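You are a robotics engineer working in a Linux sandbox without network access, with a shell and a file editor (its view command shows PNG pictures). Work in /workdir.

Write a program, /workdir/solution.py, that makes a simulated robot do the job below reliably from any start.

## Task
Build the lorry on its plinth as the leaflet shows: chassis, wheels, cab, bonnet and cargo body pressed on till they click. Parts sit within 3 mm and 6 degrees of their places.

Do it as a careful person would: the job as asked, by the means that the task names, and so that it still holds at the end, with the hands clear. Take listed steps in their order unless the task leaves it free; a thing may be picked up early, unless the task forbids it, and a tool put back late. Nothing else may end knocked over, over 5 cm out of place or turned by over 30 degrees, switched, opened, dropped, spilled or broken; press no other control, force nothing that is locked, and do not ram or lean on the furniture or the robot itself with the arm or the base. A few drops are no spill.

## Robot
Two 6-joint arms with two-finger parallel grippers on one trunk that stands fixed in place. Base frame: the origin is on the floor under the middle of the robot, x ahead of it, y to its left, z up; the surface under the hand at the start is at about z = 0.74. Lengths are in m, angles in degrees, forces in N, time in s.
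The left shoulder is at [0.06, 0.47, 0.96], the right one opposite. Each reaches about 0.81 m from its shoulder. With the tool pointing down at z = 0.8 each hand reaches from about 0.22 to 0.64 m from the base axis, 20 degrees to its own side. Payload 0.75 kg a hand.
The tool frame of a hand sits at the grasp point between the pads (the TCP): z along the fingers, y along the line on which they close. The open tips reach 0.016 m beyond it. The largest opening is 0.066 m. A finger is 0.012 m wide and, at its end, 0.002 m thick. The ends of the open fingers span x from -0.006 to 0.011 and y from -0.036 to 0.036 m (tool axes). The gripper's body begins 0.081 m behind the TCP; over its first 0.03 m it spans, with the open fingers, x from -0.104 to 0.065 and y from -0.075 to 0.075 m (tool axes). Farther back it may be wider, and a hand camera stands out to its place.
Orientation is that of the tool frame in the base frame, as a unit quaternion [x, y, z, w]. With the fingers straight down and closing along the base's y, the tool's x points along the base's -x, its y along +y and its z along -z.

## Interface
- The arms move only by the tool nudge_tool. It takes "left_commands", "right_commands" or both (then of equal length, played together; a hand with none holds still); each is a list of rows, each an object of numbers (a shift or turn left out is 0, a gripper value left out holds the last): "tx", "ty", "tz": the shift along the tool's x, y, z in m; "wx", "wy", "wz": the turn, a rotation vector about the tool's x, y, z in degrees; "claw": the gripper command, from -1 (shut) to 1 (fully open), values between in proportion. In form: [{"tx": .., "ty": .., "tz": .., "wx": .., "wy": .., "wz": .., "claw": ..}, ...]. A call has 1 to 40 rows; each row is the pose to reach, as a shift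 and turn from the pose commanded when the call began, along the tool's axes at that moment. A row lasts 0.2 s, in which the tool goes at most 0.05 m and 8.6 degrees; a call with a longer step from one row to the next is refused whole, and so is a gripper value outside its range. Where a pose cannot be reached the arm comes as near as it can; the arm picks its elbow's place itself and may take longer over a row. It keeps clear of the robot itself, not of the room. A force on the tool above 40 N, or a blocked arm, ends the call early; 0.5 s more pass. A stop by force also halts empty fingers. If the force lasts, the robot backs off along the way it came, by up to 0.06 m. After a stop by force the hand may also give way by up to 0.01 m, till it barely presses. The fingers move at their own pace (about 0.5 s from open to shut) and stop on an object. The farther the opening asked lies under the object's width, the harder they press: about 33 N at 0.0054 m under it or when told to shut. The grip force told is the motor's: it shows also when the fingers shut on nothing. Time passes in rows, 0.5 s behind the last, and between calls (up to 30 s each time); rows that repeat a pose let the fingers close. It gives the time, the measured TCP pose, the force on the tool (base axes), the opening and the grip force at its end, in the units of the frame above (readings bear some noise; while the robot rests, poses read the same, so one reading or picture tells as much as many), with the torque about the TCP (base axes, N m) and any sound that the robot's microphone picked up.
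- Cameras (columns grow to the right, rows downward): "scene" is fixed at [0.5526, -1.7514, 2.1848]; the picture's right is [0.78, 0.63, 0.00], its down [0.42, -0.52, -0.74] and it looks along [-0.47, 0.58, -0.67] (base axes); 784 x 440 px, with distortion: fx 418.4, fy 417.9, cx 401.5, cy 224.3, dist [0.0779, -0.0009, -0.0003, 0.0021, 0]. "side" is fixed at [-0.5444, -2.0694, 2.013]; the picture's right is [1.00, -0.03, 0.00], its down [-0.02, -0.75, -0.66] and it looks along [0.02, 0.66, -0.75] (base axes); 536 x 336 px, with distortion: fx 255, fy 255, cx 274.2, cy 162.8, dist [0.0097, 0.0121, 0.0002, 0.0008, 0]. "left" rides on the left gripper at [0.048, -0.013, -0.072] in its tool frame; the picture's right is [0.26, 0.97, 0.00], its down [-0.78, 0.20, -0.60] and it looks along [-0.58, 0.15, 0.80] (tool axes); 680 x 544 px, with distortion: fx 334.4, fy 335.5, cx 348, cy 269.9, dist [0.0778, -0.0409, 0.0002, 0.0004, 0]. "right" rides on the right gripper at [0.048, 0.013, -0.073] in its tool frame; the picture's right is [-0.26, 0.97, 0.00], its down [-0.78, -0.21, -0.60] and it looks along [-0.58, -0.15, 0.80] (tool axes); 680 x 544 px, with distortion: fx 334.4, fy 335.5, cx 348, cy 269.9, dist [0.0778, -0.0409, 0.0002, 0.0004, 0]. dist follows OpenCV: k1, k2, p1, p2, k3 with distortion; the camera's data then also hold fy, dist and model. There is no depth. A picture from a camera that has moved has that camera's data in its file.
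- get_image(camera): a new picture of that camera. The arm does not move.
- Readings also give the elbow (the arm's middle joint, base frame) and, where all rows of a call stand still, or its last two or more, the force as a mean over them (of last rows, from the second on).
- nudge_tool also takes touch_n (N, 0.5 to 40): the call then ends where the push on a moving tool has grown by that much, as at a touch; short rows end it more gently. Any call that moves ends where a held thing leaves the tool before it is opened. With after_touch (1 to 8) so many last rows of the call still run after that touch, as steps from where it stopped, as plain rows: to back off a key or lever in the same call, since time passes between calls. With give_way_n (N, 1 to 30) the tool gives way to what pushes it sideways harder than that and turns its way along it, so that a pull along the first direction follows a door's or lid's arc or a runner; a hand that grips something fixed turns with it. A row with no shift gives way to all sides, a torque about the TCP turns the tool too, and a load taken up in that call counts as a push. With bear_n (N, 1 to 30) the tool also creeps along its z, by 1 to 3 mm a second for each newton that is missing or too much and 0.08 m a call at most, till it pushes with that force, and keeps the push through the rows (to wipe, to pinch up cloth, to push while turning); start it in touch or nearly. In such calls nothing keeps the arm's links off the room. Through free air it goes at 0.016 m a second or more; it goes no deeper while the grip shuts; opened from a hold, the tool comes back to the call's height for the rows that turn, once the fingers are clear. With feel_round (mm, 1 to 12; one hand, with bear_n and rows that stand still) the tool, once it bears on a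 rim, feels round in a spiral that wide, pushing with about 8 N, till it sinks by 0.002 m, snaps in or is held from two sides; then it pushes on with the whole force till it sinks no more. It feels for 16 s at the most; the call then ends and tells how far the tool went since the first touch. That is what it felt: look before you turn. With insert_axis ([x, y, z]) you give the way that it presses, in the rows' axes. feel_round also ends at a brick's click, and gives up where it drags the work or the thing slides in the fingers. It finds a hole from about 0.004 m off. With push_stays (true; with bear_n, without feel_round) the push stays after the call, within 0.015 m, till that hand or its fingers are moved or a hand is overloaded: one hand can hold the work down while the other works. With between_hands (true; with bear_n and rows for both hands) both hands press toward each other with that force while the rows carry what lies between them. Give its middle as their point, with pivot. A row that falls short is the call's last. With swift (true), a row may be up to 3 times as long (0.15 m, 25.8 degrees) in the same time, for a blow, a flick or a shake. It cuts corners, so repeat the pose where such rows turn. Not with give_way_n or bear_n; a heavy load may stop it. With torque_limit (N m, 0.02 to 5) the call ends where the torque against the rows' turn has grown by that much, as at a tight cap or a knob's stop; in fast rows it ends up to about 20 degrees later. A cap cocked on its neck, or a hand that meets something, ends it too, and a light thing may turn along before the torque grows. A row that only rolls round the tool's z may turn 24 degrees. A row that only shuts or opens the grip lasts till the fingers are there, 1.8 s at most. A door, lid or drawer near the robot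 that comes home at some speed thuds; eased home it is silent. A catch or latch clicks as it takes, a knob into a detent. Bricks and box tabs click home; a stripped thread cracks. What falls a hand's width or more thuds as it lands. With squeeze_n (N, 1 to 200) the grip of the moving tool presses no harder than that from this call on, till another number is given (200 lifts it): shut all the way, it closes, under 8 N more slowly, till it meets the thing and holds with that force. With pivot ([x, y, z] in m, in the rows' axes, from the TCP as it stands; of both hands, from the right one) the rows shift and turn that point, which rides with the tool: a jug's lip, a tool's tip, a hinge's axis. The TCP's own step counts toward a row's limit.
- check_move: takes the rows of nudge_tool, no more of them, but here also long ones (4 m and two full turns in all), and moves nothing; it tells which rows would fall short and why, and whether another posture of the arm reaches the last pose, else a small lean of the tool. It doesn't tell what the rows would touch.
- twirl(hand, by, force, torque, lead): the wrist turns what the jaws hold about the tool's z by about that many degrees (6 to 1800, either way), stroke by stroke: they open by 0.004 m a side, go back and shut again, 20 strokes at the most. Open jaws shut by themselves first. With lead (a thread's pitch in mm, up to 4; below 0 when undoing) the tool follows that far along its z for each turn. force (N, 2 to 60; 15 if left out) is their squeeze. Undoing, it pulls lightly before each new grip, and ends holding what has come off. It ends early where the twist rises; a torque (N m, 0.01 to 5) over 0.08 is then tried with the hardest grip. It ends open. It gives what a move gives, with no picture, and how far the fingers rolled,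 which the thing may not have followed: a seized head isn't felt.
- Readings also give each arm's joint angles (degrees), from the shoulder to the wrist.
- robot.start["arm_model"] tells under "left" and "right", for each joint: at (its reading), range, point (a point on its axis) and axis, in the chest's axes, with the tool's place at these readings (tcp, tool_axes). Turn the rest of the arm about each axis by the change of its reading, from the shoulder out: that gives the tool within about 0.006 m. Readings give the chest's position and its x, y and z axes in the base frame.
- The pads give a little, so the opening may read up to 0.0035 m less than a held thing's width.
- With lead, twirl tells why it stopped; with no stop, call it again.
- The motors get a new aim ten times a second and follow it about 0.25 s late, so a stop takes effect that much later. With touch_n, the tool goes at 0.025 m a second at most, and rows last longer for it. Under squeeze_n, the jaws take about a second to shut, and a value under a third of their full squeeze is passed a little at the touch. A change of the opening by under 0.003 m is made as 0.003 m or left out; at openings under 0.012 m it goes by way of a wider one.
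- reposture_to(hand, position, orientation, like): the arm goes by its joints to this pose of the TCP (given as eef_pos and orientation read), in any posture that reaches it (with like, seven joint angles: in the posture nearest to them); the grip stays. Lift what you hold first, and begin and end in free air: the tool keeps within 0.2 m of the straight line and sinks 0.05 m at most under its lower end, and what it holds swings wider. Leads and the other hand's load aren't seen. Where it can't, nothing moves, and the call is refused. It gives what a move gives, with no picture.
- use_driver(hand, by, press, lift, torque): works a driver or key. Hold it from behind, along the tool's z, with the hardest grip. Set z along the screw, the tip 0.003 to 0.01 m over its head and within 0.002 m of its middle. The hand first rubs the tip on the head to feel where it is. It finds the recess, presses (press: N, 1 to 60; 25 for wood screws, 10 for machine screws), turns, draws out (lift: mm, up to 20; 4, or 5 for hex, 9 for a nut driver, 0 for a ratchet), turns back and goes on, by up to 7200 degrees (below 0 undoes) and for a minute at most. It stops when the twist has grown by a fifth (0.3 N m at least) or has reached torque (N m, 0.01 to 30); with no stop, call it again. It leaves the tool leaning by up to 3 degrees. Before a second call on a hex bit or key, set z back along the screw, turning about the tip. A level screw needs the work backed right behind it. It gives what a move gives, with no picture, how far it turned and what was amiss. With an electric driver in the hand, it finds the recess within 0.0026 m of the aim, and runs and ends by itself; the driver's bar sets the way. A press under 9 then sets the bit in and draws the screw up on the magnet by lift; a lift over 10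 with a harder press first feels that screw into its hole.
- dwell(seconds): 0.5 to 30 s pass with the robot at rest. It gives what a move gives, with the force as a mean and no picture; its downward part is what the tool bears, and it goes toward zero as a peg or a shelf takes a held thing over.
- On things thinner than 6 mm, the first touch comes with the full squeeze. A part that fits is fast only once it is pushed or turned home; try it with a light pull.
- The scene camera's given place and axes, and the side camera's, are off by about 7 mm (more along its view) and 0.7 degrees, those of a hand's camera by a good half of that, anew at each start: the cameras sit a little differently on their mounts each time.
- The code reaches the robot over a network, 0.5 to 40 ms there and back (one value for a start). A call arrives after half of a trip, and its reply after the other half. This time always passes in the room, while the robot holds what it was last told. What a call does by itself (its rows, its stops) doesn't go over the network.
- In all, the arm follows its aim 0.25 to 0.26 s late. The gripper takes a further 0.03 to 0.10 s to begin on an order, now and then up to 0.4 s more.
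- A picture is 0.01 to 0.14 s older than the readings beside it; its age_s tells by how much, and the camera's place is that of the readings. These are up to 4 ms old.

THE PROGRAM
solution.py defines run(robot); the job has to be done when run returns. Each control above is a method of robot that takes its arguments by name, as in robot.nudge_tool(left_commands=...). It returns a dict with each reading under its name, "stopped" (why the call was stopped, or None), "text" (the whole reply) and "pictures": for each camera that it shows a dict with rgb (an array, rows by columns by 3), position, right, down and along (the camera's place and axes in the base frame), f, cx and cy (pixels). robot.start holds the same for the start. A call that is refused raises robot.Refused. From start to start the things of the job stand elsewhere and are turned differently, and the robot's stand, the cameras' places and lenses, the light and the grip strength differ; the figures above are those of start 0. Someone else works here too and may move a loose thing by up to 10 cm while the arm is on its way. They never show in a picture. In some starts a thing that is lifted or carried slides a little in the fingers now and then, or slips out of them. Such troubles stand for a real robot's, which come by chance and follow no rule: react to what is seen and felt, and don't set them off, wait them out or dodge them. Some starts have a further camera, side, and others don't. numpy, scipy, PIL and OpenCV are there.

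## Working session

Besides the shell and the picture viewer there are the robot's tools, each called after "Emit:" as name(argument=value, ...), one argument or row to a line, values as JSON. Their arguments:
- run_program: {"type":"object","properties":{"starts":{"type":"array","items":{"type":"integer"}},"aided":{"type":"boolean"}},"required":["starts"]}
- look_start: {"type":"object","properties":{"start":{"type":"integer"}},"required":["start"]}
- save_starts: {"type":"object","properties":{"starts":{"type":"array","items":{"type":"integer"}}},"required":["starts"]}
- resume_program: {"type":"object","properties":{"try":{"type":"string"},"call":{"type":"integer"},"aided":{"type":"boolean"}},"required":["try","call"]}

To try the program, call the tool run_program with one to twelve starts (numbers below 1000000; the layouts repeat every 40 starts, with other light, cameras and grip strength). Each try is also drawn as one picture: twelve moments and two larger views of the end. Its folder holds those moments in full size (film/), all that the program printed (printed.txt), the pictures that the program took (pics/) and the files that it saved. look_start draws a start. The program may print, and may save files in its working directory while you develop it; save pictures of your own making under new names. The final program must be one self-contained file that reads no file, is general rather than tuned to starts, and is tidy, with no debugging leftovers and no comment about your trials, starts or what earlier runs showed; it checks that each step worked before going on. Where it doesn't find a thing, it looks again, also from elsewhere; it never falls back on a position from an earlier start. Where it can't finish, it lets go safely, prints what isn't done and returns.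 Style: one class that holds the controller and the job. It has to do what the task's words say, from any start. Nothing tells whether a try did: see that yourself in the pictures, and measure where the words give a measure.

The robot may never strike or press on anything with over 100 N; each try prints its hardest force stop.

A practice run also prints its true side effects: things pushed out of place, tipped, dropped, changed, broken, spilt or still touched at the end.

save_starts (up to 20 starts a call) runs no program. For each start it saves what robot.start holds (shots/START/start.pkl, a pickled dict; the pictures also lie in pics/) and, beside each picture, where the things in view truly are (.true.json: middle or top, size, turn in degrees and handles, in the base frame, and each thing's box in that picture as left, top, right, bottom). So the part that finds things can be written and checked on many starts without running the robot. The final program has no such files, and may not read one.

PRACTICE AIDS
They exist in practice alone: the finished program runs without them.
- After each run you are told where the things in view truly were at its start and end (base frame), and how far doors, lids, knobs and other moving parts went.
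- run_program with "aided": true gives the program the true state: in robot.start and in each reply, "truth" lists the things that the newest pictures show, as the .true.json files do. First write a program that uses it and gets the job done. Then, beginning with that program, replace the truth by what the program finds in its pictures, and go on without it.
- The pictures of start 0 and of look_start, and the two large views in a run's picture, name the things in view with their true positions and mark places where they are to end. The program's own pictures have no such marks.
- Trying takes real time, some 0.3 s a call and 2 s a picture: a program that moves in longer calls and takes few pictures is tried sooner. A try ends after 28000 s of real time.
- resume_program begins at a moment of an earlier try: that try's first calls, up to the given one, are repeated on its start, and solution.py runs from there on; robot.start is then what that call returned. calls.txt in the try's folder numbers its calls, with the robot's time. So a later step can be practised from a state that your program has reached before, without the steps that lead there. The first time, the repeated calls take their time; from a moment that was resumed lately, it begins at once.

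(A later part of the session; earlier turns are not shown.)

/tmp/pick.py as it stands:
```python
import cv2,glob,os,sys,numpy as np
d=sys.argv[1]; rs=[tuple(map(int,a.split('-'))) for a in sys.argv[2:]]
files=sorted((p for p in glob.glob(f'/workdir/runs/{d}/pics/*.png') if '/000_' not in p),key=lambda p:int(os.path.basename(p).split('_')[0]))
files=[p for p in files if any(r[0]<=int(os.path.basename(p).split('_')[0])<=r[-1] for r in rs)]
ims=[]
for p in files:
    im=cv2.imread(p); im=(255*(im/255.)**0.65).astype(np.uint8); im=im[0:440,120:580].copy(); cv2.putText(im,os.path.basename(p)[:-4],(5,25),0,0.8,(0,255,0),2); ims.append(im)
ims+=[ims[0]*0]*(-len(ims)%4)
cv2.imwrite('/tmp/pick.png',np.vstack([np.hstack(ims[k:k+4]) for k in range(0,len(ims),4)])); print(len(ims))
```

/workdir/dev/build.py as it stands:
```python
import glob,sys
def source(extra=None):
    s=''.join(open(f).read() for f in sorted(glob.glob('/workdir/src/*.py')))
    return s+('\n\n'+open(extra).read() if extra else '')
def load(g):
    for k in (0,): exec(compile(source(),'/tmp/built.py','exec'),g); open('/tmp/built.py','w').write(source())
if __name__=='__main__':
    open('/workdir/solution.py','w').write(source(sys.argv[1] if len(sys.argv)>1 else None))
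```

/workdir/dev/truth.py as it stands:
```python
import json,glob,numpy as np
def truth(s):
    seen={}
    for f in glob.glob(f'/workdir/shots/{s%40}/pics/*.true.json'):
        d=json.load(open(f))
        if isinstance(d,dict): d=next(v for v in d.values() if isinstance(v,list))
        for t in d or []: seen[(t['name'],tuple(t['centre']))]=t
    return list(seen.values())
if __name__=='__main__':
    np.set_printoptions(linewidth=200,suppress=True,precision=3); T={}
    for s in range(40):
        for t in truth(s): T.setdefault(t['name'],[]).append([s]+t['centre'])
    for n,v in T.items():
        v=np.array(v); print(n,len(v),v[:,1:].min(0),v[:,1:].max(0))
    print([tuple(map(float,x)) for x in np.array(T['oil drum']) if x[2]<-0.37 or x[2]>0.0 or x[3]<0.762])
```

```bash
cd /workdir && cat src/e_state.py
```

```text
# ---------------------------------------------------------------- the controller and the job

# How far an arm may be off: its joints' zeros, their sag, its camera's seat, and its joints in the present posture.
CALIBRATION = np.radians([1.5, 1, 1, 2.5, 2, 2.5] + [0.01, 0.5, 0.5, 0.3, 0.3, 0.01]
                         + [0.17] * 3 + [0.4] * 3 + [0.12] * 6)
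VIEW_NOISE = np.array([0.0003] * 3 + [0.001] * 3)
# How a part slips in the fingers, a slab slides and a part tumbles: millimetres and degrees.
SLIP, SLIDE, TUMBLE = np.array([[[4, 0.4, 4], [2, 16, 2]], [[10, 10, 0.1], [0.02, 0.02, 3]], [[3, 3, 3], [8, 8, 8]]])
GOOD_FIT = 0.45
WIDE_FIT = ((20, (10, 6, 4)), (9, (3, 2)), (4, (1.4, 1)))
WIDEST_FIT = ((32, (18, 12, 8)),) + WIDE_FIT
FINE_FIT = ((10, (5, 3, 2)), (4, (1.4, 1)))
# Views of the left mat, mirrored for the right one: offset, direction, distance and the wrist's spin.
MAT_VIEWS = [((0, 0, 0), (0.4, 0, -1), 0.44, 0), ((0, 0, 0), (0.3, -0.4, -1), 0.38, 100),
             ((0, 0.02, 0), (0.35, 0.2, -1), 0.38, -100), ((0.07, 0.05, 0), (0.35, 0, -1), 0.29, 0),
             ((-0.07, 0.04, 0), (-0.1, 0, -1), 0.29, 0), ((0, -0.23, 0), (0.35, -0.55, -1), 0.38, 40)]
LARGE = 0.09
# Rounds of a search by colours: how many points of a part count, how many poses are kept and how far they are varied.
SIFTINGS = [(30, 120, 0.12), (60, 60, 0.06), (60, 30, 0.03), (150, 16, 0.015), (150, 12, 0.008)]
HOVER, LIFT, PICK_PLAY, DROP_PLAY, BLOCKED = 0.045, 0.03, 0.005, 0.0, 0.0035
REGRASP_COST, HANDOVER_COST, EASY_MEETING, AWKWARD = 7, 3, 4, 5
# The plinth is towed before the cab covers the chassis, and no nearer than the seats allow. Before these steps:
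# how far the left arm may have to stretch to the rear axle, and how far the plinth may come forward of the mats.
TOWS, NEAREST_STATION = {1: (0.675, 0.08), 4: (0.578, 0.11), 7: (0.578, 0.133)}, 0.38
# Pushing it back: the bumper's edge, the fingers' edge and opening, and how far it can go sideways for each metre.
BUMPER, FINGER_EDGE, PUSHING_WIDTH, SIDEWAYS = (-0.144, 0, 0.0228), np.array([0.0105, 0, 0.0057]), 0.06, 0.13
# Views of one spot: direction, mirrored for the right arm, and the wrist's spin.
SPOT_VIEWS = [((0.35, 0, -1), 0), ((0.2, -0.6, -1), 100), ((-0.1, 0.45, -1), -100)]
# The rising forces of a press and of the hand that braces against it, and the newtons that meet a metre of slip.
CLICK_FORCES, BRACE_FORCES, SLIP_STIFFNESS = (8, 14, 19, 24, 28, 32, 32), (8, 16, 22, 27), 700
# In newtons: the squeeze on a mat's edges, the drag of a mat and of the plinth, and the downward push in towing.
SQUEEZE, DRAGS, BEARING = 17, (7.5, 14), 8
# How far the command may run ahead of a creeping hand: along its way, at the mouth of a hole, and sideways.
LEADS = 0.007, 0.003, 0.007
PARK = np.array([0, -22, 118, 0, 80, 0.0])


class LorryBuilder:
    """Finds the parts with the hand cameras, and fits them one by one in the leaflet's order."""

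    def __init__(self, robot):
        self.robot = robot
        self.forms = {kind: shape(solids) for kind, solids in kit_solids().items()}
        self.forms.update(blade=shape(finger_solids()[:1]), knuckle=shape(finger_solids()[1:], 0.1),
                          hand=shape(hand_solids(), 9),
                          forearm=shape([box(span(45), span(45), (0, 300), 'finger')], 9))
        for name, side in (('left', 1), ('right', -1)):
            self.forms[name + ' mat'] = shape(mat_solids(side))
            self.forms[name + ' stands'] = shape(mat_solids(side)[1:], 9)
        self.platform = shape([box((-400, 180), span(600), (600, 840), 'finger')], 9), np.eye(4)
        self.furniture = [(shape(solids, 9), pose((0.34, 0.32, TABLE))) for solids in furniture_solids()]
        self.table = self.furniture[0]
        self.finger_skin = np.vstack([skin(finger_solids()[:1], 3.5), skin(finger_solids()[1:], 10)])
        self.hand_skin = skin(hand_solids(), 14)
        self.hand_corners = (points := self.hand_balls(0.01)[0])[ConvexHull(points).vertices]
        for kind in PINCHES:
            form = self.forms[kind]
            form.aspects, form.rests, form.grasps = aspects(form), rests(form, kind in ROUND), self.grasps(kind)
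        self.covariance = np.diag(np.tile(CALIBRATION, 2) ** 2)
        self.pokes = downward_turns()
        self.bodies, self.mats, self.parts, self.plinth = [], [], [], None
        self.snaps, self.pops, self.sprung, self.undone = 0, 0, np.zeros((2, 3)), []
        self.random = np.random.default_rng(0)
        self.scatter = np.vstack([np.zeros(3), self.random.normal(size=(400, 3))])
        self.arms = self.left, self.right = [
            Record(name=name, side=side, slot=slot, calibration=np.zeros(24), mount=camera_mount(side), command=None,
                   lag=np.array([[-0.15, -1.5, -0.45, -0.1, -0.3, -0.2], [0.15, -0.05, 0.4, 0.1, 0.2, 0.2]]),
                   q=PARK, parent=None, claw=1.0, held=None, grip=0.0, adrift=True)
            for name, side, slot in (('left', 1, 0), ('right', -1, 24))]
        for arm in self.arms:
            tools = offering_poses()
            costs = self.awkwardness(arm, tools, 0 * Z) + 8 * (tools[:, 2, 3] - tools[0, 2, 3])
            arm.offers = tools[costs < 6], costs[costs < 6]
        self.read(robot.start)

    # ------------------------------------------------------------ what is known: arms, cameras and bodies

    def read(self, reply):
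        self.reply = reply
        for arm in self.arms:
            turned = Rotation.from_quat(reply[arm.name + '_orientation']).as_matrix()
            arm.reading = pose(reply[arm.name + '_eef_pos'], turned)
            q = fused(arm.side, arm.reading, np.delete(reply[arm.name + '_joint angles'], 2) - JOINT_ZERO)
            self.fade(arm, np.linalg.norm(q - arm.q))
            arm.q, arm.width, arm.force = q, reply[arm.name + '_gripper_width'], np.array(reply[arm.name + '_force'])
        for sound in re.findall(r'heard:.*', reply['text']):
            self.snaps += sound.count('snap') + sound.count('click')
            self.pops += sound.count('pop')
            for body in [part for part in self.parts if part.clicked and 'pop' in sound]:
                self.sprung = [apply(inverse(self.plinth.T) @ self.tool(arm), PINCH_POINT) for arm in self.arms]
                self.shake(body, 0.8, 1)

    def fade(self, arm, degrees):
        """Forgets an arm's error in its last posture as it moves away from that."""
        k, kept = arm.slot + np.arange(18, 24), np.exp(-degrees / 60)
        arm.calibration[18:] *= kept
        self.covariance[k] *= kept
        self.covariance[:, k] *= kept
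        self.covariance[k, k] += (1 - kept ** 2) * CALIBRATION[18:] ** 2

    @staticmethod
    def fail(reason):
        raise RuntimeError(reason)

    def other(self, arm):
        return self.right if arm is self.left else self.left

    def misreading(self, arm, q):
        zero, sag, _, present = np.degrees(arm.calibration).reshape(4, 6)
        return zero + sag * gravity_load(arm.side, q) + present

    def tool(self, arm, q=None):
        """Where the tool truly is at a reading."""
        q = arm.q if q is None else q
        return forward(arm.side, q + self.misreading(arm, q)).tool

    def joints(self, arm, T):
        """The reading at which the tool truly is at T."""
        q = joints_for(arm.side, T)
        return q - self.misreading(arm, q)

    def add_body(self, kind):
        body = Record(kind=kind, form=self.forms[kind], slot=len(self.covariance), parent=None, T=np.eye(4),
                      found=False, hidden=False, sure=False, fitted=False, clicked=False, refused=False,
                      slid=False, score=0.0, seen=0, presses=0, shunned=0.0, home=None)
        self.covariance = block_diag(self.covariance, np.eye(6))
        self.bodies.append(body)
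        return body

    def doubt(self, body, millimetres, degrees):
        """Restarts a body's uncertainty, in its parent's axes."""
        k = slice(body.slot, body.slot + 6)
        self.covariance[k], self.covariance[:, k] = 0, 0
        self.covariance[k, k] = np.diag(np.r_[np.ones(3) * millimetres / 1000, np.radians(np.ones(3) * degrees)] ** 2)

    def shake(self, body, millimetres, degrees):
        """Adds to a body's uncertainty."""
        k = np.arange(6) + body.slot
        self.covariance[k, k] += np.r_[np.ones(3) * millimetres / 1000, np.radians(np.ones(3) * degrees)] ** 2

    def where(self, thing):
        """The pose of a body, or of an arm's tool."""
        if not hasattr(thing, 'form'):
            return self.tool(thing)
        return thing.T if thing.parent is None else self.where(thing.parent) @ thing.T

    def rides(self, thing, carrier):
        return thing is not None and (thing is carrier or self.rides(thing.parent, carrier))

    def middle(self, body):
        return apply(self.where(body), centre(body.form))

    def attach(self, body, parent):
        """Lets a body ride on an arm, on another body or on nothing from now on."""
        T = self.where(body)
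        body.parent, body.T = parent, np.eye(4)
        body.T = inverse(self.where(body)) @ T
        for arm in self.arms:
            arm.held = body if arm is parent else None if arm.held is body else arm.held

    def items(self, but=()):
        return [(b.form, self.where(b)) for b in self.bodies if b.found and not any(b is other for other in but)]

    def correct(self, change):
        for arm in self.arms:
            arm.calibration += change[arm.slot:arm.slot + 24]
        for body in self.bodies:
            pivot = pose(apply(body.T, centre(body.form)))
            body.T = pivot @ step(change[body.slot:body.slot + 6]) @ inverse(pivot) @ body.T

    # ------------------------------------------------------------ looking

    def look(self, arms):
        """A view from each of the arms, once they are at rest."""
        self.read(self.robot.dwell(seconds=0.5))
        views = list(map(develop, [self.robot.get_image(camera=arm.name)['pictures'][arm.name] for arm in arms]))
        for arm, view in zip(arms, views):
            view.arm, view.q, view.opening, view.other = arm, arm.q, arm.width, self.limbs(self.other(arm))
            view.error, view.noise, view.camera = np.zeros(6), VIEW_NOISE, None
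            fingers = np.median(view.tones[-100:-40, np.r_[10:60, -60:-10]], (0, 1))
            view.cast[1:] = (fingers - TONES[PAINTS.index('finger')])[1:]
        return views

    def camera(self, view):
        if view.camera is not None:
            return view.camera
        return self.tool(view.arm, view.q) @ step(view.error) @ view.arm.mount @ step(view.arm.calibration[12:18])

    def fingers(self, T, opening):
        return [(self.forms[name], T @ pose(Y * flip * opening / 2, np.diag([1, flip, 1])))
                for flip in (1, -1) for name in ('blade', 'knuckle')]

    def scene(self, view, column=0, size=0):
        """All that a view shows, in the camera's axes, and (with size) how it moves there as the state changes."""
        arm, to_camera = view.arm, inverse(self.camera(view))
        tool = inverse(arm.mount @ step(arm.calibration[12:18]))
        items = self.fingers(tool, view.opening)
        items += [(form, to_camera @ T) for form, T in view.other + [self.table, self.platform]]
        owners = [arm, None, arm] + [None] * (len(items) - 3)
        for body in self.bodies:
            if body.found and not body.hidden:
                items.append((body.form, tool @ body.T if body.parent is arm else to_camera @ self.where(body)))
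                owners.append(body)
        if not size:
            return items, owners
        on_hand = np.zeros((6, size))
        on_hand[:, arm.slot + 12:arm.slot + 18] = -np.eye(6)
        in_room = on_hand - adjoint(to_camera) @ self.arm_rates(arm, view.q, size)
        in_room[:, column:column + 6] = -adjoint(tool)
        rates = []
        for owner, (_, T) in zip(owners, items):
            rates.append(on_hand if self.rides(owner, arm) else in_room)
            while owner is not None and owner is not arm:
                own = np.zeros((6, size))
                if hasattr(owner, 'form'):
                    T = T @ inverse(owner.T)
                    own[:, owner.slot:owner.slot + 6] = adjoint(T @ pose(apply(owner.T, centre(owner.form))))
                else:
                    own = adjoint(to_camera) @ self.arm_rates(owner, owner.q, size)
                rates[-1], owner = rates[-1] + own, owner.parent
        return items, owners, rates

    def arm_rates(self, arm, q, size):
        chain, rates = forward(arm.side, q + self.misreading(arm, q)), np.zeros((6, size))
        twists = np.c_[np.cross(chain.points, chain.axes), chain.axes].T
        rates[:, arm.slot:arm.slot + 24] = np.c_[twists, twists * gravity_load(arm.side, q), np.zeros((6, 6)), twists]
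        return rates

    def balance(self, view):
        """Takes the picture's exposure and colour cast from the surfaces that should show in it."""
        uv = pixel_grid((0, 0), view.size, 16)
        paint = cast(self.scene(view)[0], np.zeros(3), sight(view, uv)).paint
        known = np.isin(paint, [PAINTS.index(name) for name in ('mat', 'slate', 'olive', 'tan')]) & usable(view, uv)
        if known.sum() > 30:
            view.cast = np.median(sample(view.tones, uv[known]) - TONES[paint[known]], 0)

    def edge_terms(self, views, reach, only):
        """For each view and thing in it: its edge points' candidates, and how they move with the state."""
        terms, first = [], len(self.covariance)
        for k, view in enumerate(views):
            items, owners, rates = self.scene(view, first + 6 * k, first + 6 * len(views))
            chosen = [i for i, owner in enumerate(owners)
                      if owner is not None and (only is None or self.rides(owner, only))]
            edges = outline(view, items, chosen, 3.0)
            if len(edges.uv):
                offsets, merits = edge_candidates(view, edges, reach)
                motion = edge_rates(view, edges)
                terms += [
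                    Record(owner=owners[i], offsets=offsets[m], merits=merits[m], motion=motion[m], rates=rates[i])
                    for i in chosen if (m := edges.item == i).any()]
        return terms

    def adjust(self, views, schedule=FINE_FIT, only=None):
        """Fits the arms' calibration and all poses, or only one body's pose, to the edges in the views."""
        first = len(self.covariance)
        prior = block_diag(self.covariance, *[np.diag(view.noise ** 2) for view in views])
        moved = np.concatenate([np.zeros(first)] + [view.error for view in views])
        free = np.arange(len(prior)) if only is None else only.slot + np.arange(6)
        information = np.linalg.inv(prior[np.ix_(free, free)])
        for reach, blurs in schedule:
            for view in views if only is None else ():
                self.balance(view)
            terms, change = self.edge_terms(views, reach, only), np.zeros(len(prior))
            for blur in np.repeat(blurs, 3):
                matrix, pull = information.copy(), -information @ moved[free]
                for term in terms:
                    aim, term.trust = assign(term.offsets, term.merits, term.motion @ (term.rates @ change), blur)
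                    faith = np.clip(term.trust.mean() * 6 - 1.2, 0.02, 1)
                    weights = term.trust * faith / blur ** 2 / (1 + len(aim) / 80)
                    rates, weighted = term.rates[:, free], term.motion.T * weights
                    matrix += rates.T @ (weighted @ term.motion @ rates)
                    pull += rates.T @ (weighted @ aim)
                change[free] = np.linalg.solve(matrix, pull)
            self.correct(change)
            moved += change
            for view, error in zip(views, moved[first:].reshape(-1, 6)):
                view.error = error.copy()
        if only is None:
            self.covariance = np.linalg.inv(matrix)[:first, :first]
        for body in self.bodies if only is None else [only]:
            body.seen, score = self.agreement(body, [term for term in terms if self.rides(term.owner, body)])
            kept = 0 if only else max(1 - body.seen / 100, 0)
            body.score = kept * body.score + (1 - kept) * score

    @staticmethod
    def agreement(body, terms):
        """The number of a body's edge points and their mean trust; a long body has to agree both along and across."""
        trust = np.concatenate([np.zeros(0)] + [term.trust for term in terms])
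        score = trust.sum() / (len(trust) + 1)
        if terms and body.form.size > 0.15:
            pulls = np.vstack([term.motion @ term.rates[:, body.slot:body.slot + 3] for term in terms])
            pulls = (pulls @ body.T[:3, :2]) ** 2
            pulls /= pulls.sum(1, keepdims=True) + 1e-9
            score = min(score, *(trust @ pulls + 20 * score) / (pulls.sum(0) + 20) + 0.06)
        return len(trust), score

    def search(self, body, views):
        """Fits a body from other poses near its own, and keeps one that is the more clearly better the farther off."""
        held = any(body is arm.held for arm in self.arms)
        spread = SLIP if held else TUMBLE if body.kind in PINCHES else SLIDE
        pivot, start, seen = pose(PINCH_POINT if held else apply(body.T, centre(body.form))), body.T, body.seen
        best = max(body.score, 0.38 * (spread is SLIDE)) ** 2 * seen, start
        self.doubt(body, *spread)
        for shift, angles in self.random.normal(size=(10, 2, 3)) * spread:
            body.T = pivot @ step(np.r_[shift / 1000, np.radians(angles)]) @ inverse(pivot) @ start
            self.adjust(views, WIDE_FIT, only=body)
            merit = body.score ** 2 * min(body.seen, seen) / (1.12 + 1.4 * np.linalg.norm(gap(start, body.T)[3:]))
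            best = max(best, (merit, body.T), key=lambda fit: fit[0])
            if body.score > GOOD_FIT + 0.05 and best[1] is body.T:
                break
        body.T = best[1]
        self.doubt(body, *spread / 3)

    def observe(self, arms, schedule=FINE_FIT, suspects=()):
        """Fits all to a view from each of the arms; suspects that fit badly are tried in other poses."""
        views = self.look(arms)
        for view in views:
            view.noise = VIEW_NOISE / 5
            self.fade(view.arm, 1)
        self.adjust(views, schedule)
        for body in suspects:
            if body.score < GOOD_FIT and body.seen > 40:
                self.search(body, views)
                self.adjust(views)
        for view in views:
            view.camera = self.camera(view)
        return views
```

```bash
cd /workdir && python3 /tmp/pick.py 042_start93 1029-1030 1077-1083 1148-1149 1337-1338 1469-1474 1505-1506
```

```text
16
```

View /tmp/pick.png

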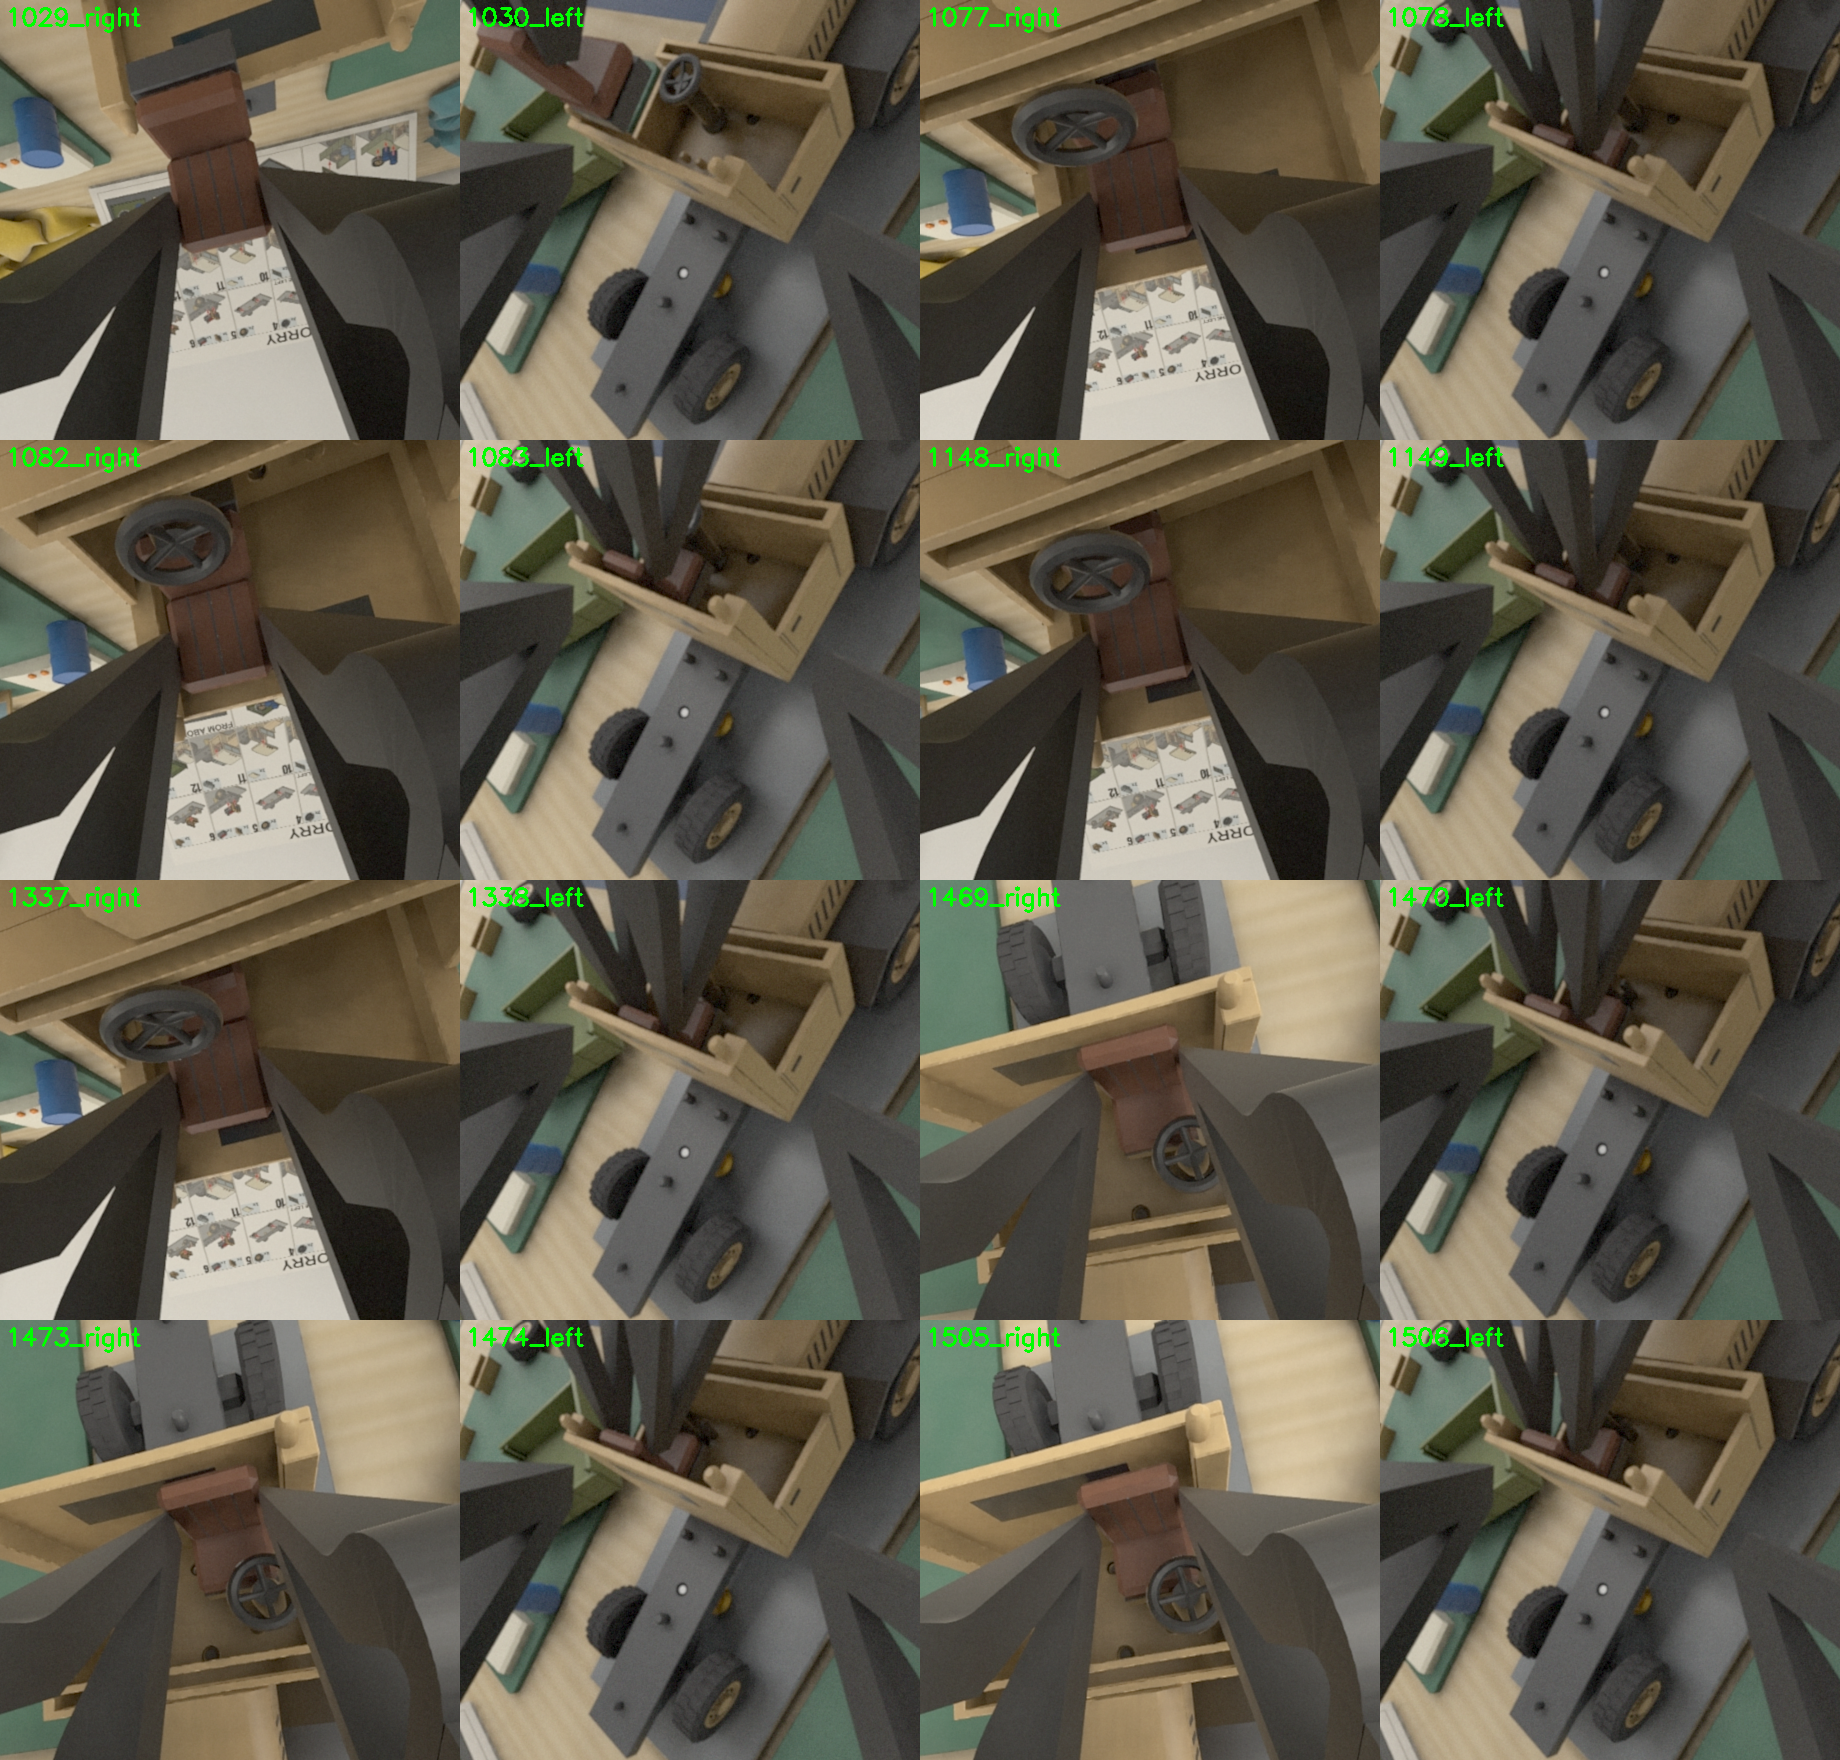

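```bash
cd /workdir && cat src/h_plan.py; grep -n "def finger_solids" -A28 src/d_arm.py; grep -n "PINCH_POINT\|^TIP" src/d_arm.py; ls runs; ls runs/*/log.txt | wc -l
```

```text
    # ------------------------------------------------------------ choosing grasps

    def grasps(self, kind):
        """All tool poses, in a part's axes, that pinch it and touch it nowhere else."""
        form, rows = self.forms[kind], []
        for point, axis, width, cost in PINCHES[kind]:
            along = X if axis is Z else -Z
            turns = about(axis, np.arange(0, 360, 7.5)) @ np.array([np.cross(axis, along), axis, along]).T
            turns = np.concatenate([turns, turns @ turn(Z, 180)])
            tools, width = pose(np.array(point) / 1000 - turns @ PINCH_POINT, turns), width / 1000
            tools = tools[clearance([(form, np.eye(4))], tools, PAD + Y * (width / 2 - 0.0005), 0.0, 0.002) < 0.0004]
            for play, back in ((0.002, 0), (0.009, 0), (0.009, 0.012), (0.009, 0.025)):
                points, radii = self.hand_balls(min(width + play, FULL_OPENING))
                tools = tools[clearance([(form, np.eye(4))], tools, points - Z * back, radii / 2, 0.001) > 0]
            rows += [(T, width, cost) for T in tools]
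        tools, widths, costs = map(np.array, zip(*rows))
        spins = np.arange(0, 360, 15 if kind in ROUND else 180 if kind in REVERSIBLE else 360)
        return Record(tools=tools, widths=widths, costs=costs, twins=pose(rotation=about(Z, spins)))

    def awkwardness(self, arm, tools, lift):
        """A cost for each of many grasping poses, from the joints' limits, the tool's slant and the table."""
        costs = np.full(tools.shape[:-2], np.inf)
        wrist = tools[..., :3, 3] - tools[..., :3, 2] * HAND - [0.06, 0.47 * arm.side, 0.96]
        above = (tools[..., 2, 2] < 0.2) & (np.linalg.norm(wrist, axis=-1) < UPPER_ARM + FOREARM)
        above[above] = tools[above][:, 2, 3] + (tools[above][:, 2, :3] @ self.hand_corners.T).min(-1) > TABLE
        tools = tools[above]
        way = np.stack([tools, pose(lift) @ tools, tools @ pose(-Z * HOVER)])
        q = joints_for(arm.side, way) - np.degrees(arm.calibration[:6])
        margins = np.minimum(q - JOINT_LOW, JOINT_HIGH - q).min(0)
        strain = (np.exp(-np.maximum(margins, 0) / [8, 8, 18, 15, 10, 10]) * [1, 1, 2, 1, 1.5, 1]).sum(-1)
        costs[above] = np.where(margins.min(-1) > 0, strain + 2 * (1 + tools[:, 2, 2]), np.inf)
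        return costs

    def ratings(self, arm, body, T, lift, play):
        """For each grasp of a part posed at T: its cost, and the like-looking turn of the part that it needs."""
        grasps, items = body.form.grasps, self.obstacles([body])
        tools = T @ grasps.twins @ grasps.tools[:, None]
        costs, checked = self.awkwardness(arm, tools, lift), np.zeros(tools.shape[:2], bool)
        rows = np.arange(len(costs))
        for _ in range(6):
            twin = costs.argmin(1)
            due = np.isfinite(costs[rows, twin]) & ~checked[rows, twin]
            for width in set(grasps.widths[due]):
                k = np.flatnonzero(due & (grasps.widths == width))
                at = tools[k, twin[k]]
                way = np.stack([at, pose(lift / 3) @ at] + [at @ pose(-Z * back) for back in (0.015, 0.03, HOVER)], 1)
                gaps = self.room(arm, self.joints(arm, way.reshape(-1, 4, 4)), opening_for(width, play), items, 0.006)
                gaps = gaps.reshape(len(k), -1).min(1)
                costs[k, twin[k]] += np.where(gaps > 0, 3 * (1 - gaps / 0.006) ** 2, np.inf)
                checked[k, twin[k]] = True
        costs[~checked] = np.inf
        return Record(costs=costs.min(1), twins=grasps.twins[costs.argmin(1)])

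    def grasp(self, body, arm, k, start, end, cost):
        """One of a part's grasps, with the like-looking turns in which the part is taken up and put down."""
        grasps = body.form.grasps
        return Record(arm=arm, tool=grasps.tools[k], width=grasps.widths[k], start=start, end=end, cost=cost,
                      stop=None, onward=None)

    def best_grasp(self, body, starts, ends):
        """The cheapest grasp of either arm, given both arms' ratings at the start and at the end."""
        totals = np.array([start.costs + end.costs for start, end in zip(starts, ends)])
        totals += body.form.grasps.costs + body.shunned
        a, k = np.unravel_index(totals.argmin(), totals.shape)
        return self.grasp(body, self.arms[a], k, starts[a].twins[k], ends[a].twins[k], totals[a, k])

    def both_ratings(self, body, T, lift, play):
        return [self.ratings(arm, body, T, lift, play) for arm in self.arms]

    def free_spots(self, body):
        """A few level places, well within an arm's reach and rather not in a slab's way, with room for a part."""
        grid, radius = pixel_grid((0.28, -0.56), (0.6, 0.6), 0.02), body.form.size / 2
        levels = np.array([self.ground(grid + way * radius * 0.8) for way in unit(pixel_grid((-1, -1), (2, 2), 1))])
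        points = np.c_[grid, levels[0] + 0.017]
        others = [(other.form, self.where(other)) for other in self.parts if other.found and other is not body]
        stands = [(self.forms[arm.name + ' stands'], mat.T) for arm, mat in zip(self.arms, self.mats)]
        gaps = clearance(others + stands, pose(points), np.zeros((1, 3)), radius, 0.05)
        inside = np.abs(grid[:, 0] - self.table[1][0, 3]) < 0.17 - radius
        good = (np.ptp(levels, axis=0) == 0) & (levels[0] < TABLE + 0.01) & (gaps > 0.004) & inside
        lanes = (levels[0] == TABLE) & (grid[:, 1] > self.mats[1].T[1, 3] - 0.18 - radius)
        spots, reaches = [], [np.linalg.norm(grid - [0.06, 0.47 * arm.side], axis=1) for arm in self.arms]
        for stretch in (np.maximum(*reaches) * 3, *np.abs(np.subtract(reaches, 0.4))):
            worth = np.where(good, gaps - 0.25 * stretch - 0.15 * lanes, -np.inf)
            for _ in range(3):
                if np.isfinite(worth.max()):
                    spots.append(points[worth.argmax()] - Z * 0.017)
                    worth[np.linalg.norm(grid - spots[-1][:2], axis=1) < 0.06] = -np.inf
        return spots

    def stops(self, body):
        """Poses in which a part can be set down on the table."""
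        form, spots, poses = body.form, self.free_spots(body), []
        for R, height in form.rests:
            turns = about(Z, np.arange(0, 360, 360 if body.kind in ROUND and abs(R[2, 2]) > 0.9 else 15)) @ R
            poses += [T for spot in spots for T in pose(spot + Z * height, turns) @ pose(-centre(form))]
        return np.array(poses)

    def crowding(self, first, width, seconds, widths):
        """A cost for each of many grasps of a second hand, from how near it comes to a first one on the same part."""
        items, gaps = self.fingers(first, width + 0.003) + [(self.forms['hand'], first)], np.zeros(len(seconds))
        for other in set(widths):
            k = np.flatnonzero((widths == other) & (seconds[:, :3, 2] @ first[:3, 2] < 0.4))
            gaps[k] = clearance(items, seconds[k], *self.hand_balls(other + 0.003), 0.008)
        return np.where(gaps > 0.002, 4 * (1 - gaps / 0.008) ** 2, np.inf)

    def meeting(self, body, giver, first, second):
        """The cost and the giver's pose of the best place in the air where a part passes from one grasp to another."""
        taker, across, items = self.other(giver), inverse(first) @ second, self.obstacles([body])
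        tools, costs = giver.offers
        costs = costs + self.awkwardness(taker, tools @ across, 0 * Z)
        costs += 1.5 * (np.abs(tools[:, 1, 3] - self.plinth.T[1, 3]) < 0.1)
        order = np.argsort(costs)[:min(np.isfinite(costs).sum(), 200)]
        if not len(order):
            return np.inf, None
        tools, load = tools[order], Record(T=inverse(first), form=body.form)
        gaps = [self.room(arm, self.joints(arm, T @ pose(-Z * back)), 0.04, items, 0.025, held)
                for arm, T, held in ((giver, tools, load), (taker, tools @ across, None)) for back in (0, HOVER)]
        costs = np.where(np.min(gaps, 0) > 0.02, costs[order], np.inf)
        return costs.min(), tools[costs.argmin()]

    def relay(self, body, starts, ends):
        """The cheapest way to a part's goal on which it passes from hand to hand, once or twice."""
        grasps = body.form.grasps
        own, twins = grasps.costs + body.shunned, grasps.twins[::1 + 2 * (body.kind in ROUND)]
        firsts, lasts = (np.array([rating.costs + own for rating in both]) for both in (starts, ends))
        ks = np.unique(np.concatenate([shortlist(grasps.tools, costs, 22) for costs in [*firsts, *lasts]]
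                                      + [shortlist(grasps.tools, own + 3 * self.random.random(len(own)), 30)]))
        seconds, widths = (twins @ grasps.tools[ks, None]).reshape(-1, 4, 4), np.repeat(grasps.widths[ks], len(twins))
        links = np.array([self.crowding(grasps.tools[k], grasps.widths[k], seconds, widths) for k in ks])
        links = np.array([links.reshape(len(ks), len(ks), -1) + HANDOVER_COST] * 2)
        firsts, lasts, checked, best = firsts[:, ks], lasts[:, ks], set(), Record(cost=np.inf)
        for _ in range(24):
            passes, chains = links.min(3), []
            for a in (0, 1):
                once = firsts[a, :, None] + passes[a]
                for totals in (once + lasts[1 - a], (once + own[ks])[..., None] + passes[1 - a] + lasts[a]):
                    chains.append((totals.min(), a, np.unravel_index(totals.argmin(), totals.shape)))
            cost, a, chain = min(chains)
            if cost >= best.cost:
                break
            hops = [((a + n) % 2, i, j, links[(a + n) % 2, i, j].argmin())
                    for n, (i, j) in enumerate(zip(chain, chain[1:]))]
            for b, i, j, t in set(hops) - checked:
                extra = self.meeting(body, self.arms[b], grasps.tools[ks[i]], twins[t] @ grasps.tools[ks[j]])[0]
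                extra = max(extra - EASY_MEETING, 0)
                links[b, i, j, t] += extra
                cost += extra
                checked.add((b, i, j, t))
            if cost < best.cost:
                best = last = self.grasp(body, self.arms[a], ks[chain[0]], starts[a].twins[ks[chain[0]]], None, cost)
                for b, _, j, t in hops:
                    last.onward = self.grasp(body, self.arms[1 - b], ks[j], twins[t], ends[1 - b].twins[ks[j]], 0)
                    last = last.onward
        return best

    def plan(self, body, starts, ends):
        """The grasp that takes a part to its goal: directly, by way of the other hand, or by way of the table."""
        grasps, best = body.form.grasps, self.best_grasp(body, starts, ends)
        if best.cost > REGRASP_COST:
            best = min(best, self.relay(body, starts, ends), key=lambda grasp: grasp.cost)
        if best.cost < REGRASP_COST or not self.free_spots(body):
            return best
        stops, tools = self.stops(body), grasps.twins[::1 + 2 * (body.kind in ROUND)] @ grasps.tools[:, None]
        at = [np.array([self.awkwardness(arm, stop @ tools, Z * LIFT).min(1) for stop in stops]) + grasps.costs
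              for arm in self.arms]

        def onward(picks, up):
            """The cost from a stop to the goal; one more stop is dear, less so upright and for an arm in reach."""
            return np.min([(costs + np.minimum(end.costs, 40 - 10 * up + 5 * np.isinf(end.costs).all())).min(-1)
                           for costs, end in zip(picks, ends)], 0)

        totals = np.min([(costs + start.costs).min(1) for costs, start in zip(at, starts)], 0)
        totals += onward(at, stops[:, 2, 2:3])
        for k in np.argsort(totals)[:10]:
            if totals[k] + REGRASP_COST / 2 >= best.cost:
                break
            drops, picks = (self.both_ratings(body, stops[k], Z * LIFT, play) for play in (DROP_PLAY, PICK_PLAY))
            option = self.best_grasp(body, starts, drops)
            option.cost += onward([pick.costs + grasps.costs for pick in picks], stops[k, 2, 2]) + REGRASP_COST / 2
            if option.cost < best.cost:
                best, best.stop = option, stops[k]
        return best

    def fingertip_pose(self, arm, point, normal, carried=(), shift=np.eye(4)):
        """The cost and the pose of the best way to put the shut fingertips to a surface that then moves by a shift."""
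        corners = TIP_CORNERS @ np.swapaxes(self.pokes, 1, 2)
        weights = np.exp(((corners @ normal).min(1, keepdims=True) - corners @ normal) / 0.0005)
        tools = pose(point - np.einsum('nk,nki->ni', weights, corners) / weights.sum(1)[:, None], self.pokes)
        costs = np.maximum(*[self.awkwardness(arm, T @ tools, Z * LIFT) for T in (np.eye(4), shift)])
        costs += 1.5 * (1 + tools[:, :3, 2] @ normal)
        order = np.argsort(costs)[:min(np.isfinite(costs).sum(), 300)]
        if not len(order):
            return np.inf, None
        tools, costs = tools[order], costs[order]
        checks = [(pose(normal * 0.004), self.obstacles(), 0.004)]
        checks += [(pose(normal * 0.006 + Z * level), self.obstacles(), 0.006) for level in (LIFT / 2, LIFT)]
        checks += [(pose(Z * level), self.limbs(self.other(arm)), 0.035) for level in (0, LIFT + 0.006)]
        if carried:
            checks += [(step(gap(np.eye(4), shift) * share), self.obstacles(carried), 0.003) for share in (0.3, 0.6, 1)]
        for T, items, limit in checks:
            gaps = self.room(arm, self.joints(arm, T @ tools), 0.0, items, limit)
            costs += np.where(gaps > 0.3 * limit, 3 * (1 - gaps / limit) ** 2, np.inf)
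        return costs.min(), tools[costs.argmin()]
127:def finger_solids():
128-    """One finger, with y counted outward from its tip's inner face."""
129-    cuts = [((-1.4, 8.6), (-0.1, 1.9), 15.7), ((-19.1, 17.9), (5, 23.3), -32), ((-26, 24.5), (6.5, 26), -41),
130-            ((-27, 27.5), (7, 26.5), -48), ((-24, 23), (7.5, 26.5), -55), ((-24, 23), (7.5, 26.5), -78)]
131-    rings = [box(x, y, (z, z), 'finger')[0] for x, y, z in cuts]
132-    return [(a, b, 'finger') for a, b in zip(rings, rings[1:])]
133-
134-
135-def hand_solids():
136-    """Rail, motor, housing, camera and wrist."""
137-    return [box((-27, 25), span(78), (-101, -77), 'finger'), box((-40, 20), span(22), (-135, -101), 'finger'),
138-            box((-112, -40), span(23), (-138, -95), 'finger'), box((36, 68), span(26), (-93, -77), 'finger'),
139-            box((50, 68), span(26), (-77, -62), 'finger'), box(span(38), span(38), (-215, -135), 'finger')]
140-
141-
142-def skin(solids, spacing):
143-    """Points all over the faces of four-sided solids, in metres."""
144-    points = []
145-    for a, b, _ in solids:
146-        sizes = [max(np.linalg.norm(r[j] - r[0]) for r in (a, b)) for j in (1, 3)] + [np.linalg.norm(b[0] - a[0])]
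147-        grid = np.stack(np.meshgrid(*[np.linspace(0, 1, int(size / spacing) + 2) for size in sizes]), -1).reshape(-1, 3)
148-        u, v, w = grid[(grid % 1 == 0).any(1)].T[..., None]
149-        low, high = (r[0] + u * (r[1] - r[0]) + v * (r[3] - r[0]) for r in (a, b))
150-        points.append(low + w * (high - low))
151-    points = np.vstack(points) / 1000
152-    return points[cKDTree(points).indices]
153-
154-
155-def clearance(items, poses, points, radii, limit):
10:PINCH_POINT = np.array([0.0036, 0, 0.012])
12:PAD = np.array([PINCH_POINT, (0.0006, 0, 0.0137), (0.0066, 0, 0.0137)])
13:TIP_CORNERS = np.array([[x, y, 0.0157] for x in (-0.0014, 0.0086) for y in (-0.002, 0.002)])
14:TIP = TIP_CORNERS.mean(0)
002_start1
004_start0
005_start3
006_start3
007_start5
008_start5
009_start5
010_start11
010_start13
010_start17
010_start20
010_start24
010_start27
010_start28
010_start3
010_start31
010_start36
010_start39
010_start6
011_start28
011_start5
011_start6
012_start28
012_start5
012_start6
012_start9
013_start11
013_start13
013_start17
013_start20
013_start24
013_start27
013_start28
013_start3
013_start36
013_start5
013_start6
013_start9
014_start17
014_start28
014_start5
015_start13
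015_start17
015_start28
015_start5
016_start17
016_start28
016_start5
017_start1
017_start13
017_start2
017_start20
017_start24
017_start3
017_start5
017_start7
018_start5
019_start5
020_start13
020_start5
021_start5
022_start3
022_start5
023_start3
023_start5
023_start7
024_start1
024_start2
024_start20
024_start24
024_start3
024_start5
024_start6
024_start7
024_start9
025_start1
025_start11
025_start13
025_start2
025_start24
025_start27
025_start3
025_start5
025_start6
026_start1
026_start11
026_start16
026_start25
026_start3
026_start36
027_start0
027_start11
027_start13
027_start2
027_start27
027_start3
028_start46
028_start50
028_start51
028_start53
028_start60
028_start66
028_start67
028_start76
029_start41
029_start42
029_start44
029_start47
029_start52
029_start54
029_start59
029_start69
030_start41
030_start42
030_start44
030_start47
030_start52
030_start54
030_start59
030_start69
031_start1
031_start2
032_start1
032_start12
032_start19
032_start2
033_start40
033_start43
033_start45
033_start48
033_start49
033_start55
033_start56
033_start57
034_start0
034_start15
034_start20
034_start3
034_start5
034_start8
035_start58
035_start61
035_start62
035_start63
035_start64
035_start65
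035_start68
035_start70
036_start71
036_start72
036_start73
036_start74
036_start75
036_start77
036_start78
036_start79
037_start77
038_start57
038_start63
038_start75
038_start77
039_start63
039_start77
040_start63
040_start77
041_start80
041_start81
041_start82
041_start83
041_start84
041_start85
041_start86
041_start87
042_start88
042_start89
042_start90
042_start91
042_start92
042_start93
042_start94
042_start95
137
```

```bash
cd /workdir && cat dev/py; cat dev/seatgap.py | head -60; cat dev/replay.py | head -60; grep -E -B1 -A0 "^ *[0-9]+ 1[01] seat: SETBACK" runs/02[89]*/log.txt runs/03*/log.txt | grep SETBACK | cut -c1-170
```

```text
#!/bin/sh
cd /workdir/dev; OMP_NUM_THREADS=1 PYTHONPATH=/workdir/dev:$PYTHONPATH python3 "$@"
exec(open('/workdir/dev/replay.py').read())
b=state(11); b.plinth.T=pose((0.42,0.07,TABLE))
for index in (10,11):
    for i,p in enumerate(b.parts[:index]):
        T=b.place(i); p.parent=b.carrier(i); p.T=inverse(b.where(p.parent))@T
    body=b.parts[index]; g=body.form.grasps; goal=b.place(index); out=goal[:3,2]*0.078
    ends=b.both_ratings(body,goal,out,DROP_PLAY); items=b.obstacles([body]); levels=np.arange(0,0.05,0.003)
    for arm,e in zip(b.arms,ends):
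        for k in np.flatnonzero(np.isfinite(e.costs)):
            rear=PASSAGES[index][2]/1000*(levels>0.012)
            T=goal@pose(np.outer(levels,Z)+np.outer(rear,X))@g.tools[k]
            gaps=b.room(arm,b.joints(arm,T),g.widths[k],items,0.006)
            print(index,arm.name,k,'pinch',apply(g.tools[k],PINCH_POINT)*1e3,'z',np.round(g.tools[k][:3,2],2),'x',np.round(g.tools[k][2,0],1),'cost %.1f+%.1f'%(e.costs[k],g.costs[k]),'min %.1f at %d, end %.1f'%(gaps.min()*1e3,levels[gaps.argmin()]*1e3,gaps[0]*1e3))
"""offline: rebuild the survey state from a run's raw.pkl"""
import pickle,glob,os,sys,time
sys.path.insert(0,'/workdir/dev')
import build; build.load(globals())
from truth import truth
np.set_printoptions(precision=2,suppress=True,linewidth=200)
RUNS={int(d.split('start')[1]):d for d in sorted(glob.glob('/workdir/runs/009_start*')+glob.glob('/workdir/runs/01[0-3]_start*')) if os.path.exists(d+'/raw.pkl')}
def replay(start,folder=None):
    raw=pickle.load(open((folder or RUNS[start])+'/raw.pkl','rb'))
    class R:
        start=raw[0][2]
        def get_image(s,camera):
            c,p,r=raw.pop(0); assert c==camera; b.read(r); return {'pictures':{c:p}}
    b=LorryBuilder(R()); b.face=lambda *a,**k:None; b.park=lambda *a,**k:None
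    return b,b.survey()
def overlay(b,view,scale=1,only=None,crop=None):
    items,owners=b.scene(view)
    im=cv2.resize(np.clip(view.rgb,0,255).astype(np.uint8),None,fx=scale,fy=scale,interpolation=cv2.INTER_CUBIC)
    ch=[i for i,o in enumerate(owners) if o is not None and (only is None or any(o is x for x in only))]
    if ch:
        e=outline(view,items,ch,2.0)
        for u,v in (e.uv+.5)*scale-.5: cv2.circle(im,(int(round(u)),int(round(v))),0,(255,0,255),-1)
    return im
def sheet(ims,cols,name):
    h=max(i.shape[0] for i in ims); w=max(i.shape[1] for i in ims)
    ims=[cv2.copyMakeBorder(i,0,h-i.shape[0],0,w-i.shape[1],0) for i in ims]
    ims+= [np.zeros_like(ims[0])]*(-len(ims)%cols)
    cv2.imwrite(name,np.vstack([np.hstack(ims[k:k+cols]) for k in range(0,len(ims),cols)])[...,::-1])
def crop(b,view,body,size=300,dots=True,pad=1.25):
    P=apply(inverse(b.camera(view))@b.where(body),np.vstack(body.form.corners)); uv=pixels(view,P); c=(uv.min(0)+uv.max(0))/2; h=np.ptp(uv,axis=0).max()/2*pad+4
    k=size/(2*h); M=np.array([[k,0,-k*(c[0]-h)],[0,k,-k*(c[1]-h)]]); im=cv2.warpAffine(view.rgb,M,(size,size),flags=cv2.INTER_CUBIC)
    im=(255*np.clip(im/255,0,1)**0.7).astype(np.uint8); items,owners=b.scene(view)
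    if dots:
        e=outline(view,items,[i for i,o in enumerate(owners) if o is body],max(1.0,5/k))
        for u,v in e.uv@M[:,:2].T+M[:,2]: cv2.circle(im,(int(round(u)),int(round(v))),1,(255,0,255),-1)
    return im
def state(s):
    """survey state with the parts found (cached)"""
    f=f'/workdir/dev/cache/state{s}.pkl'; os.makedirs('/workdir/dev/cache',exist_ok=True)
    if not os.path.exists(f):
        b,views=replay(s); b.parts=[b.add_body(k) for k,*_ in STEPS]
        for p,T in zip(b.parts,pickle.load(open(f'/tmp/found{s}.pkl','rb'))): p.T,p.found=T,True
        pickle.dump(dict(T=[x.T for x in b.bodies],cal=[a.calibration for a in b.arms],reply=b.reply),open(f,'wb'))
    d=pickle.load(open(f,'rb'))
    class R: start=d['reply']
    b=LorryBuilder(R())
    for k,T in zip(['left mat','right mat','plinth']+[x[0] for x in STEPS],d['T']): x=b.add_body(k); x.T,x.found=T,True
    b.mats,b.plinth,b.parts=b.bodies[:2],b.bodies[2],b.bodies[3:]
    for a,c in zip(b.arms,d['cal']): a.calibration=np.r_[c,np.zeros(24-len(c))]
    for _,T in b.furniture: T[:2,3]=b.mats[0].T[:2,3]
    return b
runs/028_start46/log.txt: 1490 10 seat: SETBACK RuntimeError('the seat does not go down') 
runs/028_start46/log.txt: 1749 10 seat: SETBACK RuntimeError('the seat does not go down') 
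runs/028_start46/log.txt: 2260 11 seat: SETBACK RuntimeError('the seat does not go down') 
runs/028_start51/log.txt: 1760 10 seat: SETBACK RuntimeError('the seat does not go down') 
runs/030_start41/log.txt: 1534 10 seat: SETBACK RuntimeError('no way to press') 
runs/030_start41/log.txt: 1620 10 seat: SETBACK RuntimeError('no way to press') 
runs/030_start42/log.txt: 1394 10 seat: SETBACK RuntimeError('the fingers cannot get at the seat') 
runs/030_start42/log.txt: 1454 10 seat: SETBACK RuntimeError('the fingers cannot get at the seat') 
runs/030_start42/log.txt: 1513 10 seat: SETBACK RuntimeError('the fingers cannot get at the seat') 
runs/030_start42/log.txt: 1772 10 seat: SETBACK RuntimeError('the seat sits badly in the fingers') 
runs/030_start42/log.txt: 1985 10 seat: SETBACK RuntimeError('the seat sits badly in the fingers') 
runs/030_start42/log.txt: 2228 10 seat: SETBACK RuntimeError('the seat sits badly in the fingers') 
runs/030_start42/log.txt: 2451 10 seat: SETBACK RuntimeError('no way to press') 
runs/030_start42/log.txt: 2538 10 seat: SETBACK RuntimeError('no way to press') 
runs/030_start44/log.txt: 1386 10 seat: SETBACK RuntimeError('the seat has caught on something') 
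runs/030_start47/log.txt: 1438 10 seat: SETBACK RuntimeError('the seat has caught on something') 
runs/030_start54/log.txt: 1373 10 seat: SETBACK RuntimeError('the seat has caught on something') 
runs/030_start59/log.txt: 1591 10 seat: SETBACK RuntimeError('the seat does not go down') 
runs/033_start40/log.txt: 1808 11 seat: SETBACK RuntimeError('the seat does not go down') 
runs/033_start40/log.txt: 2141 11 seat: SETBACK RuntimeError('the seat does not go down') 
runs/033_start55/log.txt: 1568 11 seat: SETBACK RuntimeError('the seat sits badly in the fingers') 
runs/035_start62/log.txt: 1334 11 seat: SETBACK RuntimeError('the fingers missed the seat') 
runs/035_start62/log.txt: 1385 11 seat: SETBACK RuntimeError('the fingers missed the seat') 
```

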